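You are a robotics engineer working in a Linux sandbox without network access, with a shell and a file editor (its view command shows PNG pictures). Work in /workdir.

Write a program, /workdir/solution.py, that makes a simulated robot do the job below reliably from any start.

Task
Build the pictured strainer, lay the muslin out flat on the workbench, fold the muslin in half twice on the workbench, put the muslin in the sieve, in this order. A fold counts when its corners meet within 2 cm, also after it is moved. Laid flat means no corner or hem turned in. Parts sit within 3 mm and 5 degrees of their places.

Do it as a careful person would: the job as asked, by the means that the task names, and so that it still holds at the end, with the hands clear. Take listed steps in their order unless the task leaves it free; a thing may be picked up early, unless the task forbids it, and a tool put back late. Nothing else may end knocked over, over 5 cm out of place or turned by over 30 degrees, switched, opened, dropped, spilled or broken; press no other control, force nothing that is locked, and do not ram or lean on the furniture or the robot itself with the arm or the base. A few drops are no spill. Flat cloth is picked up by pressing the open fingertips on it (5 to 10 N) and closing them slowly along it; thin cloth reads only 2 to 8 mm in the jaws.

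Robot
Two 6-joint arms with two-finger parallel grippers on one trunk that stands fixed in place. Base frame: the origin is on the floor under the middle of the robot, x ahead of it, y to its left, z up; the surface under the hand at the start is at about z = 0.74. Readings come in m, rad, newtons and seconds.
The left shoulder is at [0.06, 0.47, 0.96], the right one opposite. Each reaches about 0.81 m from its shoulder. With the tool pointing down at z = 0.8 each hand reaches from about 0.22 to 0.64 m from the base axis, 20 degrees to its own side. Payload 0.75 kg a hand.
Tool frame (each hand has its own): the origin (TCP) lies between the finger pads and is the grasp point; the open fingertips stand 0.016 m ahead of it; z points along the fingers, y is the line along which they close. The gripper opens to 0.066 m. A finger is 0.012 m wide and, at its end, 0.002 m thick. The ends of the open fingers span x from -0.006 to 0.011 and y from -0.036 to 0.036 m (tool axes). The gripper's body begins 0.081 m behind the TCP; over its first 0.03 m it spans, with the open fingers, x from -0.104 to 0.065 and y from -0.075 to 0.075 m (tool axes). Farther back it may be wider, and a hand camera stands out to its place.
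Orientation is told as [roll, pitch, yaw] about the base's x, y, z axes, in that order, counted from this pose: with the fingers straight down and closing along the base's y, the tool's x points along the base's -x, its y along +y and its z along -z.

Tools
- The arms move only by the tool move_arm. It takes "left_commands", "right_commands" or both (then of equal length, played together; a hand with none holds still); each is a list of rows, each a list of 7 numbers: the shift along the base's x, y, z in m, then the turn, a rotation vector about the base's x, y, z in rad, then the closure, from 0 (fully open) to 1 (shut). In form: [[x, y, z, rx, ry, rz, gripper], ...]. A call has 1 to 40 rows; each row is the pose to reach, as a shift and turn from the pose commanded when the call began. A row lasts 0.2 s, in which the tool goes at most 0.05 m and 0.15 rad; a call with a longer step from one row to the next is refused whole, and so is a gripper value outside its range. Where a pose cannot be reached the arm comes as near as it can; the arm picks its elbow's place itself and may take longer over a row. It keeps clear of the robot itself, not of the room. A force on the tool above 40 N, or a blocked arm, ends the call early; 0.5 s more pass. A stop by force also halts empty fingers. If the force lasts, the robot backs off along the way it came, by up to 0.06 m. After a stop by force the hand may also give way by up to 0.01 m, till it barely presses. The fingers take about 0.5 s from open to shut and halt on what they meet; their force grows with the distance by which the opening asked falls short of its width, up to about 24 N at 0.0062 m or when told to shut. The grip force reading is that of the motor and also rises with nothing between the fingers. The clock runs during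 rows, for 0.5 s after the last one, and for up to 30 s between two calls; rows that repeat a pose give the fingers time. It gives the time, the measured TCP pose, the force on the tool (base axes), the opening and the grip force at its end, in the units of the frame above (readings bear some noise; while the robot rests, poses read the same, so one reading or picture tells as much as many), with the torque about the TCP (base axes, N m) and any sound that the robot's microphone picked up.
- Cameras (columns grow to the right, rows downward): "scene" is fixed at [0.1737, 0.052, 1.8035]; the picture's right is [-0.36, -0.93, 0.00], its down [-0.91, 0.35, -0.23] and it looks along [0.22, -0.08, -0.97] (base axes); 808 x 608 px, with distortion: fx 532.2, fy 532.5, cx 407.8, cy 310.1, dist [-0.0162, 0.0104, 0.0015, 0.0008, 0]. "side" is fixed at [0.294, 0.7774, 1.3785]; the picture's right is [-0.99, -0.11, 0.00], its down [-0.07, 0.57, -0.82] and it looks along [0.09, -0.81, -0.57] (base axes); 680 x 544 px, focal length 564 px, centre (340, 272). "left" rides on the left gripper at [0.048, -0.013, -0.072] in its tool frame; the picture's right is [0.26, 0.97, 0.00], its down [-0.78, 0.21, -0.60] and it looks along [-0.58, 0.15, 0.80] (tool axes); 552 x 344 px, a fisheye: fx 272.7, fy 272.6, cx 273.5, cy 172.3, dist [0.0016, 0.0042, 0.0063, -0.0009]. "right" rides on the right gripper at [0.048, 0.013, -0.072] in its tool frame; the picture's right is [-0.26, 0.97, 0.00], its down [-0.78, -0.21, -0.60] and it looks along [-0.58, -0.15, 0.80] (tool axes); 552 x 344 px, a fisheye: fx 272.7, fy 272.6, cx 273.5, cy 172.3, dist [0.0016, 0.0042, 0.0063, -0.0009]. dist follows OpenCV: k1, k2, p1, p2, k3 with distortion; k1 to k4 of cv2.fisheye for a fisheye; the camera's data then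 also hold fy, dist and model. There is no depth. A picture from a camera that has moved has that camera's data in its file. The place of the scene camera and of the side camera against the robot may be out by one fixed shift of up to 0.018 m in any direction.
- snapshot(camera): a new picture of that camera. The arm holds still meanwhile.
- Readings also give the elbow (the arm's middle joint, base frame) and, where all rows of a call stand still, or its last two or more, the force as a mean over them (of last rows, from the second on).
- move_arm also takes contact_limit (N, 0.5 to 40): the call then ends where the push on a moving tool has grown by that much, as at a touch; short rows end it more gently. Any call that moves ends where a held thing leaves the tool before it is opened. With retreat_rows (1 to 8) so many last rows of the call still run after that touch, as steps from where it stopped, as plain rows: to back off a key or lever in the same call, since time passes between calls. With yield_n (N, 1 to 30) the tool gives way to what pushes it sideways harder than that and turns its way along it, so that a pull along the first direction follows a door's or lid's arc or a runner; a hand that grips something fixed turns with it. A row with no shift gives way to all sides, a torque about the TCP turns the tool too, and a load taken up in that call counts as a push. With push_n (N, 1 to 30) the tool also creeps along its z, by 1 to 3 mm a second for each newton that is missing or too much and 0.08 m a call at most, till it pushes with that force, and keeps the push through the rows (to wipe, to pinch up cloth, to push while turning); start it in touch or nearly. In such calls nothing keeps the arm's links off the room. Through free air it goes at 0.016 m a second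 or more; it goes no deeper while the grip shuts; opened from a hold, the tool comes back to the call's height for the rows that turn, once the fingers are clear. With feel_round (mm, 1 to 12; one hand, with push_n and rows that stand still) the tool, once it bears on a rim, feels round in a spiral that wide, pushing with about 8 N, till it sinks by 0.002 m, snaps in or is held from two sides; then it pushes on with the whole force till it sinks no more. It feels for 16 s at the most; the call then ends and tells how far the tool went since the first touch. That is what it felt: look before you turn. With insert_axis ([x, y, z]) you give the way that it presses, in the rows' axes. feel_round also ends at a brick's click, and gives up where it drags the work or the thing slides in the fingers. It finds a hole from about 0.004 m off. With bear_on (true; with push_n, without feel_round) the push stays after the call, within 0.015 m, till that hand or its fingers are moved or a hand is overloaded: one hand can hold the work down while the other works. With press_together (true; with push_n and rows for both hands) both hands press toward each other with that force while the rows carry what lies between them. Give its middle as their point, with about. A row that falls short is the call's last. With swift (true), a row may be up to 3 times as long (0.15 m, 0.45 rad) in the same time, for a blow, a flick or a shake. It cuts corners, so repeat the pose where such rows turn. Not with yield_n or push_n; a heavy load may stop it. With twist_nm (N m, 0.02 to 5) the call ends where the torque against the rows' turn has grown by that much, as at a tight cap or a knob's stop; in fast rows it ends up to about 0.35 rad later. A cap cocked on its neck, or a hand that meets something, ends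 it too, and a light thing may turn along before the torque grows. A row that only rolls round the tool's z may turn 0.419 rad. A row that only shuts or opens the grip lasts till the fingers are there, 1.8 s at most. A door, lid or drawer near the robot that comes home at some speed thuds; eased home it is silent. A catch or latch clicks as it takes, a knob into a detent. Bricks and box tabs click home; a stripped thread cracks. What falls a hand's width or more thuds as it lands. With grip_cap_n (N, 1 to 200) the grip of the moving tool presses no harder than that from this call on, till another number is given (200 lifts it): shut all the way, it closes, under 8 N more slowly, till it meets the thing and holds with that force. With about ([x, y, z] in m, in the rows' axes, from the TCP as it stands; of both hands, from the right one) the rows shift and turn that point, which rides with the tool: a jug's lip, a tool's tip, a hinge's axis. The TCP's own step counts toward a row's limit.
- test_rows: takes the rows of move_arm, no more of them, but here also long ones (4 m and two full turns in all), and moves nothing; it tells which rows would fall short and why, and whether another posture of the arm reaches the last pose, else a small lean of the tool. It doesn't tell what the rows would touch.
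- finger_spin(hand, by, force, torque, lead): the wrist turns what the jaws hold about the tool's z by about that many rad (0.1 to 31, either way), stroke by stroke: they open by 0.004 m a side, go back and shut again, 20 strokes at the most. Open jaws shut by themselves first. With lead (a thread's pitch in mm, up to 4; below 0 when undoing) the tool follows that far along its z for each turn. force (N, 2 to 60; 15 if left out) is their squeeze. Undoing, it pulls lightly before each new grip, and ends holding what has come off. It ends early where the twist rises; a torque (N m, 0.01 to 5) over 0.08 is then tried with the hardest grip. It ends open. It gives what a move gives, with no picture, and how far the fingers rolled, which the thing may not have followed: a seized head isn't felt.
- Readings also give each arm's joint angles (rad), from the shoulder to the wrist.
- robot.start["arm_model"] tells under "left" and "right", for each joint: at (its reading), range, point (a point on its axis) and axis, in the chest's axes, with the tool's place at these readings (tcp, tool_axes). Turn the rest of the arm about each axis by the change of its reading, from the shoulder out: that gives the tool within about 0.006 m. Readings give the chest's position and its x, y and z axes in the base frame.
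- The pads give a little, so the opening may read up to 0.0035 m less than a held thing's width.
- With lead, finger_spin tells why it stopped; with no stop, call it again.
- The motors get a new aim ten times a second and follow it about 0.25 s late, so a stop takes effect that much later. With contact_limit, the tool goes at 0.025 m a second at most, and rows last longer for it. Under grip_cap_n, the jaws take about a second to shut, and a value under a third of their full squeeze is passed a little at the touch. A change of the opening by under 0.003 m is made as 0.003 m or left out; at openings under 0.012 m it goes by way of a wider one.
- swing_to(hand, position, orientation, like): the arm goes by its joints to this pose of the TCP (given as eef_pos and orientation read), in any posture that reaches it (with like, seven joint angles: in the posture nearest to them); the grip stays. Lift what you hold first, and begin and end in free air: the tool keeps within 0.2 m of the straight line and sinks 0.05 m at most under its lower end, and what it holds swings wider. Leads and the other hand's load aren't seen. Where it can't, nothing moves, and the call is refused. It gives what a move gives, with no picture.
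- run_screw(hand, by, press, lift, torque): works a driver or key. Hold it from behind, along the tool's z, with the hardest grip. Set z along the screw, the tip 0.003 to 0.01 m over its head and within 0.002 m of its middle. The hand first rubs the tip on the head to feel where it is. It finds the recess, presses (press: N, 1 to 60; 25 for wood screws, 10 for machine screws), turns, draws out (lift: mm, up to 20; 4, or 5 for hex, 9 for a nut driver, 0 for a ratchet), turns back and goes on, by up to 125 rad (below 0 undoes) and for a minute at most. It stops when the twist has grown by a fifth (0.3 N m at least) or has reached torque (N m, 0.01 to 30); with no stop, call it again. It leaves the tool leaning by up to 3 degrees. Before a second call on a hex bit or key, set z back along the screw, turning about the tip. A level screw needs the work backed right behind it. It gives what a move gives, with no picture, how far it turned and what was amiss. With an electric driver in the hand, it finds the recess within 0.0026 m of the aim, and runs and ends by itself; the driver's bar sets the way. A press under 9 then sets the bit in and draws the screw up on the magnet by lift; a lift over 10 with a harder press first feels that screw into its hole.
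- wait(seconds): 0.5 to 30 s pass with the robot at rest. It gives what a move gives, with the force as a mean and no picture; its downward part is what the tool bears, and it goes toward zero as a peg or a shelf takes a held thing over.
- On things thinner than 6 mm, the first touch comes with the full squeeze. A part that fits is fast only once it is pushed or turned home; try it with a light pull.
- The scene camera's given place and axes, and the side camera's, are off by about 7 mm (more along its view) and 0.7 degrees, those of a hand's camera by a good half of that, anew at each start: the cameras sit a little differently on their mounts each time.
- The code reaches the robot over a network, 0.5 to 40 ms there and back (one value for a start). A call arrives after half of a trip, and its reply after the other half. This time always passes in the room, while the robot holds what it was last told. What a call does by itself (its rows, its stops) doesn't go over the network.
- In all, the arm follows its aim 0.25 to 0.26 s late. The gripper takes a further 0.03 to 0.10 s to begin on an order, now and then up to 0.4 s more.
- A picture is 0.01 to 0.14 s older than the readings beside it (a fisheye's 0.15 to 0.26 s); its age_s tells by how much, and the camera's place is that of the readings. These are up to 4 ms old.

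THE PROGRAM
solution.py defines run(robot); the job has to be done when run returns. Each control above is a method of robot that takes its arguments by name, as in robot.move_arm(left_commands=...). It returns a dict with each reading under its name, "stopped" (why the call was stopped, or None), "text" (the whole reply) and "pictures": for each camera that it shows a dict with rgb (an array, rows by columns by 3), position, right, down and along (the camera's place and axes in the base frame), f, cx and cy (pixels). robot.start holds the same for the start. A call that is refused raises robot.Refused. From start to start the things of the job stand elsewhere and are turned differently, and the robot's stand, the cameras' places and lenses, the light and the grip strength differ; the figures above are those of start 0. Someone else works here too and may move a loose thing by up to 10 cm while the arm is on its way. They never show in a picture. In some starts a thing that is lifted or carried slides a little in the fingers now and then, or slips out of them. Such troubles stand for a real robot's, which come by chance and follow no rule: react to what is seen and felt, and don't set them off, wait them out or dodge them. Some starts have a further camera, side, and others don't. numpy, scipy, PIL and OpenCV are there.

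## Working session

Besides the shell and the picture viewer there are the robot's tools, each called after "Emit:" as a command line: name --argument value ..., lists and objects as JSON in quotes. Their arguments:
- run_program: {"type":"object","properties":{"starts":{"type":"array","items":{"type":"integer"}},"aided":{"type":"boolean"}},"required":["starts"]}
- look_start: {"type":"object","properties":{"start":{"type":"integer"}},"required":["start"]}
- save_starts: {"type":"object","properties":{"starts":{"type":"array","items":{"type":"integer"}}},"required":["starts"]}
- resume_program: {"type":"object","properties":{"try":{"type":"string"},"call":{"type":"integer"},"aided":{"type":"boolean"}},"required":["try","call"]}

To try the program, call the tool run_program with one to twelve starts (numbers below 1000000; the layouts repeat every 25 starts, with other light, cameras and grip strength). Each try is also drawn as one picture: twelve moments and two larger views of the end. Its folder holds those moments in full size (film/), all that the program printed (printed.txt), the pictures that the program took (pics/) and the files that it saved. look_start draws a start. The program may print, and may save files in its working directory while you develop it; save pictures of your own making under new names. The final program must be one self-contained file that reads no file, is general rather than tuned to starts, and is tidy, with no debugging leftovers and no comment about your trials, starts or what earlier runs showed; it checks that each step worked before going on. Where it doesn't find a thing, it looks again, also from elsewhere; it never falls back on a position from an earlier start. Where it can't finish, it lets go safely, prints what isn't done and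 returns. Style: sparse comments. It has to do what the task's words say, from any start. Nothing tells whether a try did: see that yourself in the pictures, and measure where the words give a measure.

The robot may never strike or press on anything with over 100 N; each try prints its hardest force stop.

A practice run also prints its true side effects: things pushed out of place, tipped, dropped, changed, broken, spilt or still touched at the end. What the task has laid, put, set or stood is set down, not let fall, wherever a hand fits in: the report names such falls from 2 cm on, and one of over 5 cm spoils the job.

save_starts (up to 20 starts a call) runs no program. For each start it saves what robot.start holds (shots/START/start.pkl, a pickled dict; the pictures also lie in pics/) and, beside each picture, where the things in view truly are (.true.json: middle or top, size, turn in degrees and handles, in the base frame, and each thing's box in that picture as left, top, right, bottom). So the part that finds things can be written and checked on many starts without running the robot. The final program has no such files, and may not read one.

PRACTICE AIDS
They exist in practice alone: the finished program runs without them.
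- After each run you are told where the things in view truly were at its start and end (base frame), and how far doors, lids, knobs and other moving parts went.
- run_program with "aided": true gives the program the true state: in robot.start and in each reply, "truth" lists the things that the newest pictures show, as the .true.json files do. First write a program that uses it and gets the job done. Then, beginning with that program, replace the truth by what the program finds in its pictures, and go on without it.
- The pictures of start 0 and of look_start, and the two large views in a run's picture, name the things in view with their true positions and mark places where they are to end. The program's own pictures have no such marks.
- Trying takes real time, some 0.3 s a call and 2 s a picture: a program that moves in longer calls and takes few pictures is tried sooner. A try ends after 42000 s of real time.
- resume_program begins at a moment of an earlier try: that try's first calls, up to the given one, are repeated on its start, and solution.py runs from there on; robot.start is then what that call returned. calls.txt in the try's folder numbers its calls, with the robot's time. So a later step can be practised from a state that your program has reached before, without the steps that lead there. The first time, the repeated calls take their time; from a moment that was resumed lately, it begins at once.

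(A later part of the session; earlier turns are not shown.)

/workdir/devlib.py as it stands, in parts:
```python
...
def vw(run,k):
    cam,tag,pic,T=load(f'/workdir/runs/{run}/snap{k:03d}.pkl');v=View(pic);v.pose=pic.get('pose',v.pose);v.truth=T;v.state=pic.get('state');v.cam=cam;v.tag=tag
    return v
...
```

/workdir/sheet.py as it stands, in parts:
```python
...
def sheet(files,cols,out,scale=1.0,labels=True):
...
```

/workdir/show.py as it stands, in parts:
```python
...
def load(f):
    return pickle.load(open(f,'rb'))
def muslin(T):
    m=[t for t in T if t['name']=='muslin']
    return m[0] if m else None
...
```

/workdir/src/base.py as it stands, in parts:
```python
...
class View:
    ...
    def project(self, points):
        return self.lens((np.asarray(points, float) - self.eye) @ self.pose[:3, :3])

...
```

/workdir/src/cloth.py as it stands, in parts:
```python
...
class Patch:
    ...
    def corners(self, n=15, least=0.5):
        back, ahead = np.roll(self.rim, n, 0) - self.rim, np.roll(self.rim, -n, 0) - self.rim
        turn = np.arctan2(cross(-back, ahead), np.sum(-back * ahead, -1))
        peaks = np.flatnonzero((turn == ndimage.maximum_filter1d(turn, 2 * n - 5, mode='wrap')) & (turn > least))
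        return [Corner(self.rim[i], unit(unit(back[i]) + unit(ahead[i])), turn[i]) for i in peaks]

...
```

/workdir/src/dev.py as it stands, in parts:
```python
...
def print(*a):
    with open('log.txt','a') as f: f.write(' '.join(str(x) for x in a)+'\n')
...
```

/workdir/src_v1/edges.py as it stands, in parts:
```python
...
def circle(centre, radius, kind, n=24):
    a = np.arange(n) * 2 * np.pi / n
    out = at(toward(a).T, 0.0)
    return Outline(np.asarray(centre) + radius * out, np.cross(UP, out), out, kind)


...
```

View /workdir/v/a.png

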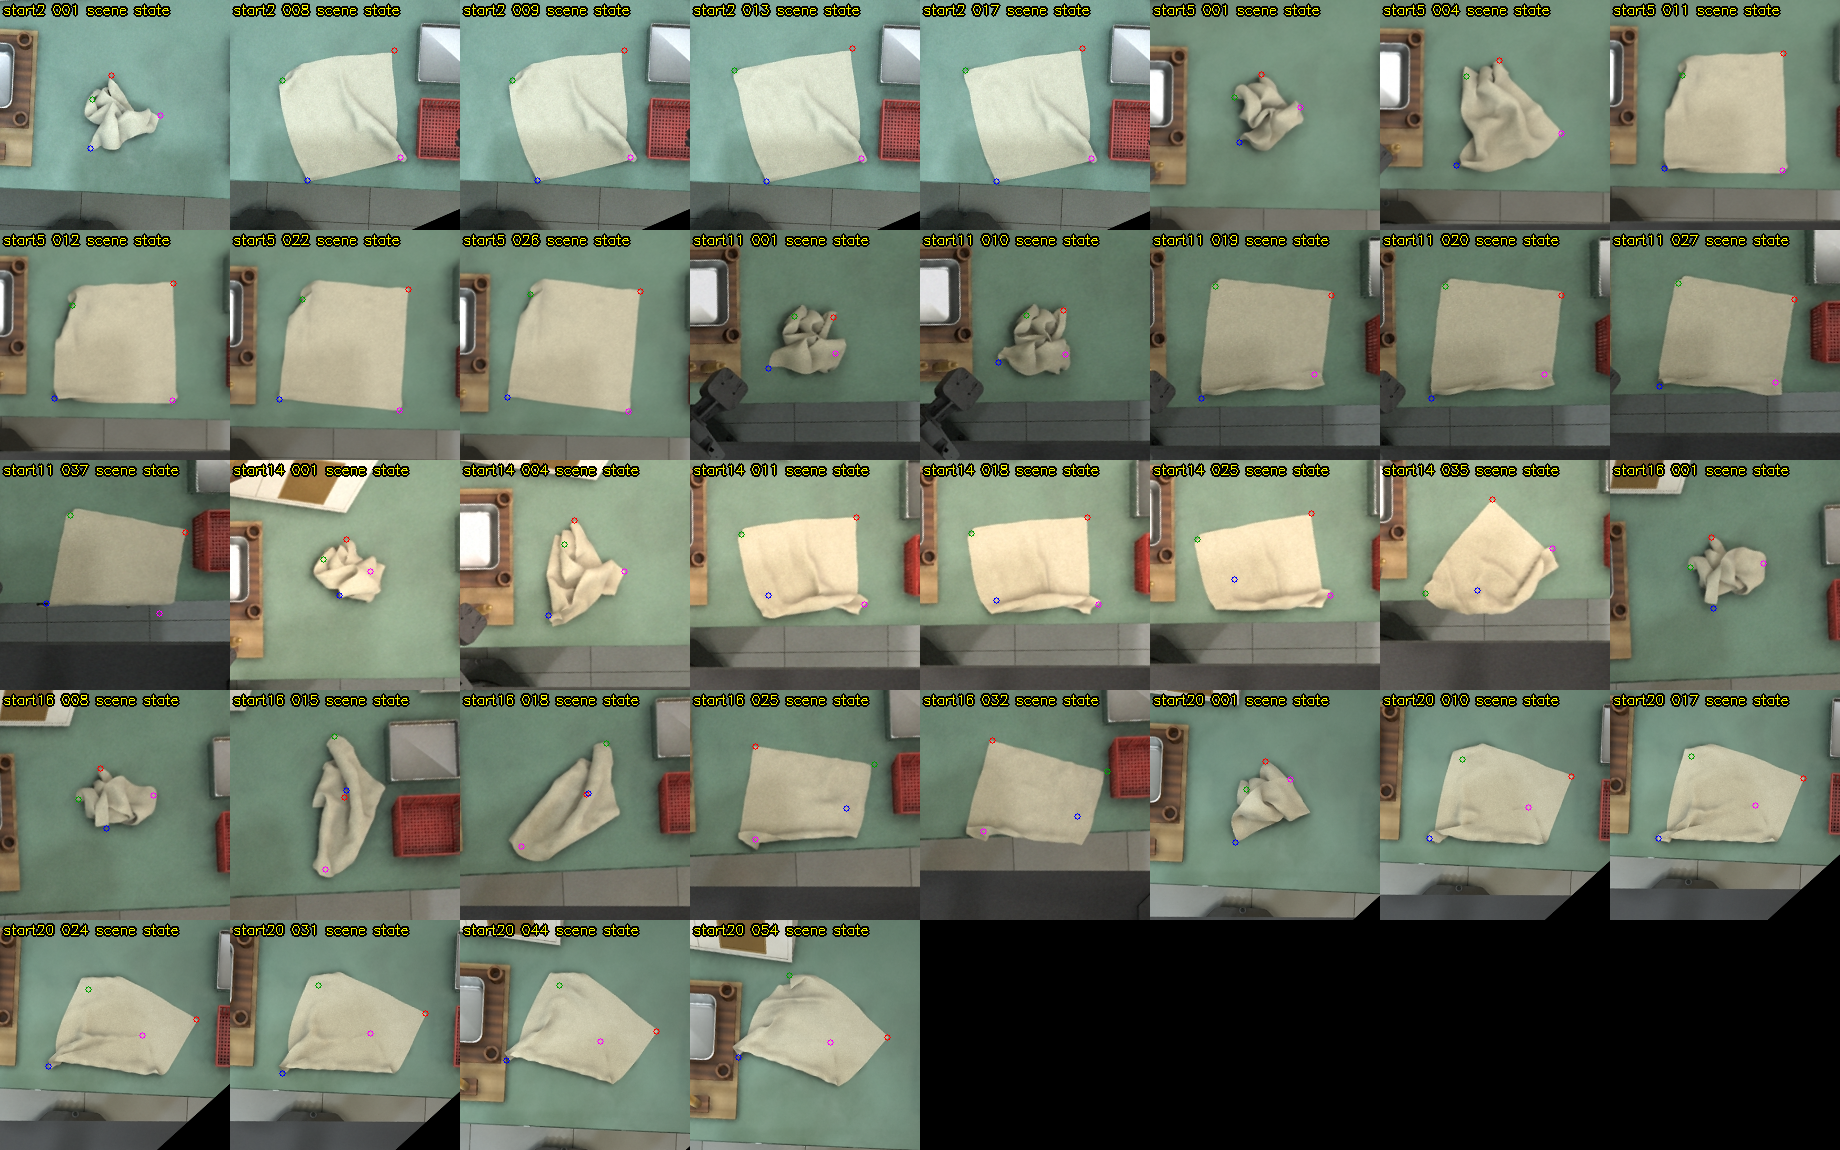

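```bash
cd /workdir
cat raw.py; python3 raw.py 4 0.85 026_start2 10 11 12 16 026_start5 19 21 23 25 026_start11 24 26 026_start20 38 43
```

```text
import sys
from devlib import *
# raw.py cols scale run k k k ... [run k ...]
cols=int(sys.argv[1]);sc=float(sys.argv[2]);ims=[];lab=[]
for a in sys.argv[3:]:
    if '_' in a: run=a;continue
    v=vw(run,int(a));im=v.rgb[...,::-1].copy();m=muslin(v.truth)
    if v.cam in('left','right'): im=im[::-1,::-1].copy()
    elif m:
        u=v.project(np.array(m['centre']));x,y=int(np.clip(u[0]-138,0,v.w-276)),int(np.clip(u[1]-86,0,v.h-172))
        if v.cam=='side': x,y=int(np.clip(u[0]-184,0,v.w-368)),int(np.clip(u[1]-115,0,v.h-230));im=cv2.resize(im[y:y+230,x:x+368],(552,344),interpolation=cv2.INTER_CUBIC)
        else: im=cv2.resize(im[y:y+172,x:x+276],(552,344),interpolation=cv2.INTER_CUBIC)
    else: im=cv2.resize(im,(552,344))
    ims.append(im);lab.append(f'{run[4:]} {a} {v.cam} {v.tag}')
sheet(ims,cols,'/workdir/v/a.png',sc,lab)
```

View /workdir/v/a.png

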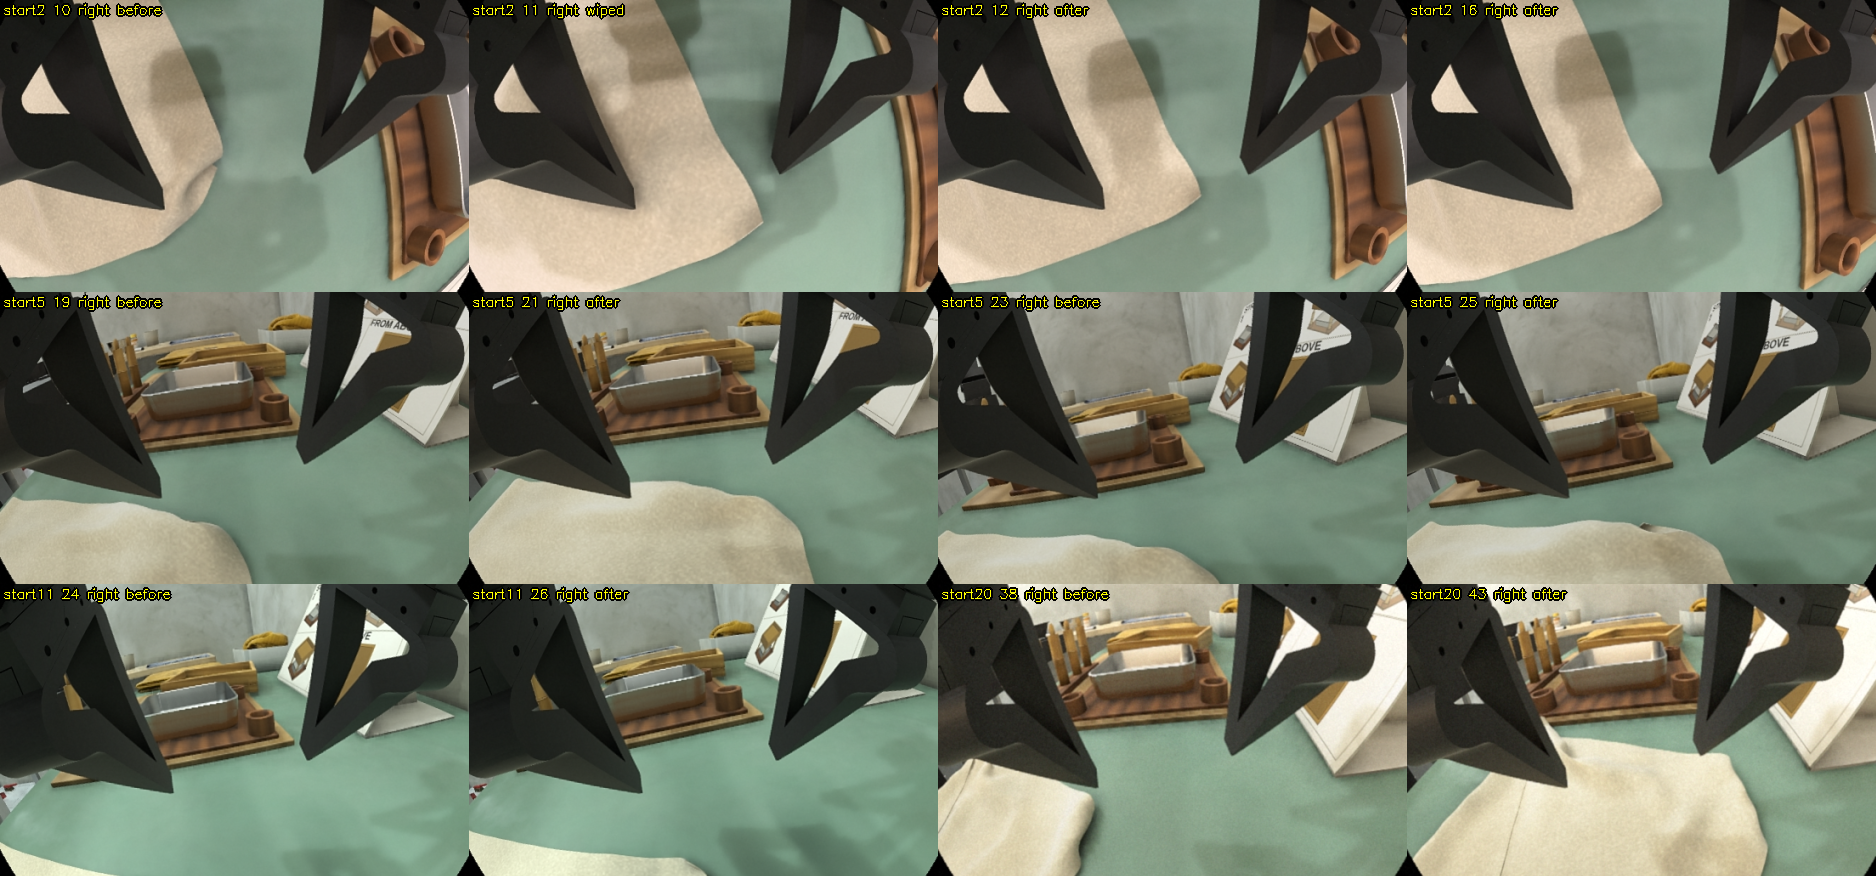

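```bash
cd /workdir; grep -E "FOLD|END|hang|half" runs/025_start2/log.txt | cut -c1-170; python3 - <<'P'
from devlib import *
for run,k in [('026_start2',17),('026_start5',26),('026_start11',20),('026_start20',31),('026_start16',25)]:
    v=vw(run,k);m=muslin(v.truth);print(run,{a:b for a,b in m.items() if a not in('own_corners','box')})
P
ls runs/026_start14/snap* | wc -l; python3 - <<'P'
import pickle,glob
for d in sorted(glob.glob('/workdir/runs/02[456]_start*')):
    print(d[14:],[int(f[-7:-4]) for f in sorted(glob.glob(d+'/snap*.pkl')) if pickle.load(open(f,'rb'))[0]=='side'],end='; ')
P
```

```text
  hang 247 drag 70 z [ 39  73 293 315] l w1.6 h311 r w1.6 h295
  hang 282 drag 70 z [ 32  48 277 291] l w1.6 h291 r w1.6 h291
  hang 309 drag 70 z [ 57  63 295 301] l w1.6 h309 r w1.9 h297
  hang 341 drag 0 z [  8  38 261 296] l w1.9 h286 r w1.9 h260
  half n 298 seen [  6 -14 277 -11] true [ 20 -22 275  17] # 110
FOLD1 354 [5 2 9] [21 31  7] [275 -13   1] [276  -2   9] gaps [ 14  33 257 258 271 271] # 111
  hang 370 drag 0 z [ 39  46 284 305] l w2.2 h285 r w1.1 h278
  half n 200 seen [-20  -8 109  -7] true [-25   7  10 -13] # 119
FOLD2 384 [-23 -12   3] [-1 28  5] [ 6 10 22] [13 33 10] gaps [15 25 26 41 46 58] # 120
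  hang 407 drag 0 z [116 133 156 167] l w2.2 h256
END 416 [229 292  20] [239 269  19] [246 298  18] [275 295  19] gaps [18 25 29 30 44 46] # 125
026_start2 {'name': 'muslin', 'centre': [0.441, -0.16, 0.743], 'corners': [[0.29, -0.072, 0.743], [0.341, -0.301, 0.748], [0.591, -0.268, 0.741], [0.541, -0.003, 0.75]], 'top_z': 0.762, 'lies_open': 0.89}
026_start5 {'name': 'muslin', 'centre': [0.455, -0.137, 0.742], 'corners': [[0.304, -0.257, 0.741], [0.576, -0.285, 0.741], [0.589, -0.045, 0.741], [0.337, 0.016, 0.741]], 'top_z': 0.757, 'lies_open': 0.95}
026_start11 {'name': 'muslin', 'centre': [0.406, -0.156, 0.742], 'corners': [[0.315, -0.282, 0.741], [0.519, -0.307, 0.741], [0.535, -0.036, 0.741], [0.285, -0.013, 0.741]], 'top_z': 0.761, 'lies_open': 0.86}
026_start20 {'name': 'muslin', 'centre': [0.375, -0.131, 0.743], 'corners': [[0.287, -0.236, 0.752], [0.423, -0.313, 0.741], [0.507, -0.055, 0.743], [0.301, 0.018, 0.757]], 'top_z': 0.763, 'lies_open': 0.71}
026_start16 {'name': 'muslin', 'centre': [0.372, -0.158, 0.744], 'corners': [[0.297, -0.278, 0.746], [0.463, -0.314, 0.741], [0.505, -0.047, 0.745], [0.295, -0.011, 0.749]], 'top_z': 0.764, 'lies_open': 0.71}
35
024_start11 [5, 13]; 024_start14 []; 024_start16 [5]; 024_start2 [5]; 024_start20 []; 024_start5 [5]; 025_start0 [75, 82, 89, 91]; 025_start1 []; 025_start10 []; 025_start11 [80, 87]; 025_start2 [87, 94, 101, 108, 110, 117, 119, 124]; 025_start3 []; 025_start4 []; 025_start7 []; 026_start11 [18]; 026_start14 [10, 17, 24]; 026_start16 [14, 24]; 026_start2 [7]; 026_start20 [9, 16, 23, 30]; 026_start5 [10]; 
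```

```bash
cd /workdir; python3 - <<'P'
from devlib import *
ims=[];lab=[]
for run,k in [('026_start2',7),('026_start5',10),('026_start11',18),('026_start14',10),('026_start20',9),('026_start20',30),('025_start2',87),('025_start2',101)]:
    v=vw(run,k);m=muslin(v.truth);c=np.array(m['own_corners']) if m else None
    mid=np.array(m['centre']) if m else np.array([.6,-.15,.9])
    u=v.project(mid);h=110;x,y=int(np.clip(u[0]-h,0,v.w-2*h)),int(np.clip(u[1]-h,0,v.h-2*h))
    im=cv2.resize(v.rgb[y:y+2*h,x:x+2*h,::-1],(440,440),interpolation=cv2.INTER_CUBIC)
    if m:
        for j,p in enumerate(v.project(c)): cv2.circle(im,(int((p[0]-x)*2),int((p[1]-y)*2)),4,[(0,0,255),(0,160,0),(255,0,0),(255,0,255)][j],1)
    ims.append(im);lab.append(f'{run} {k}')
sheet(ims,4,'/workdir/v/a.png',1.0,lab)
P
```

```text
(no output)
```

View /workdir/v/a.png

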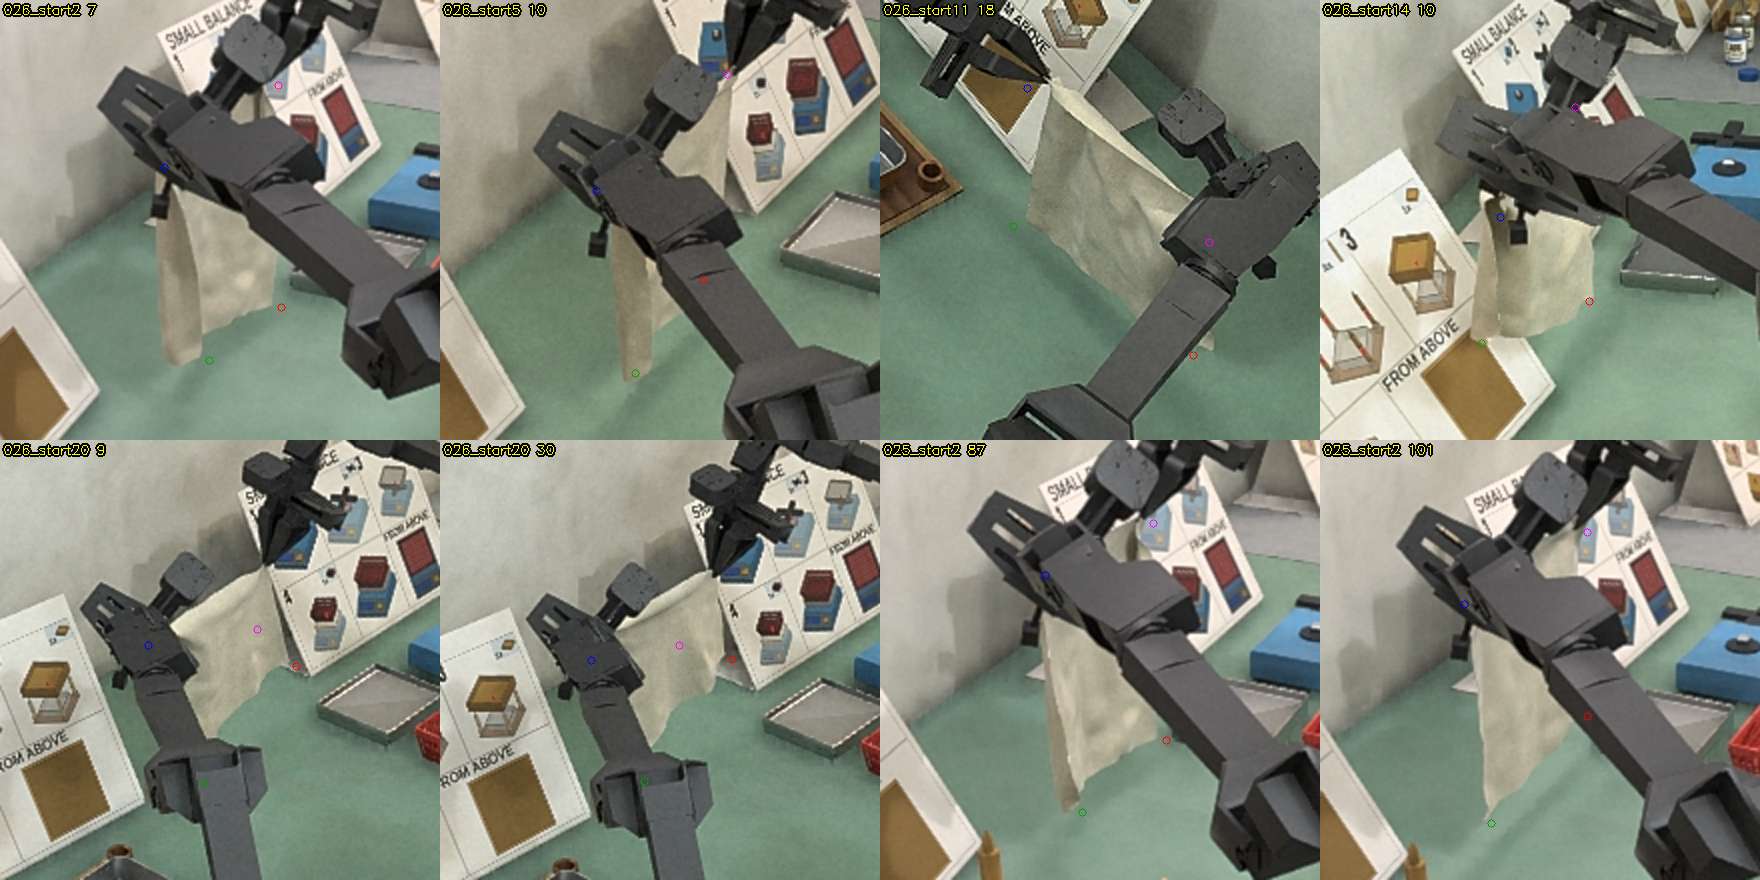

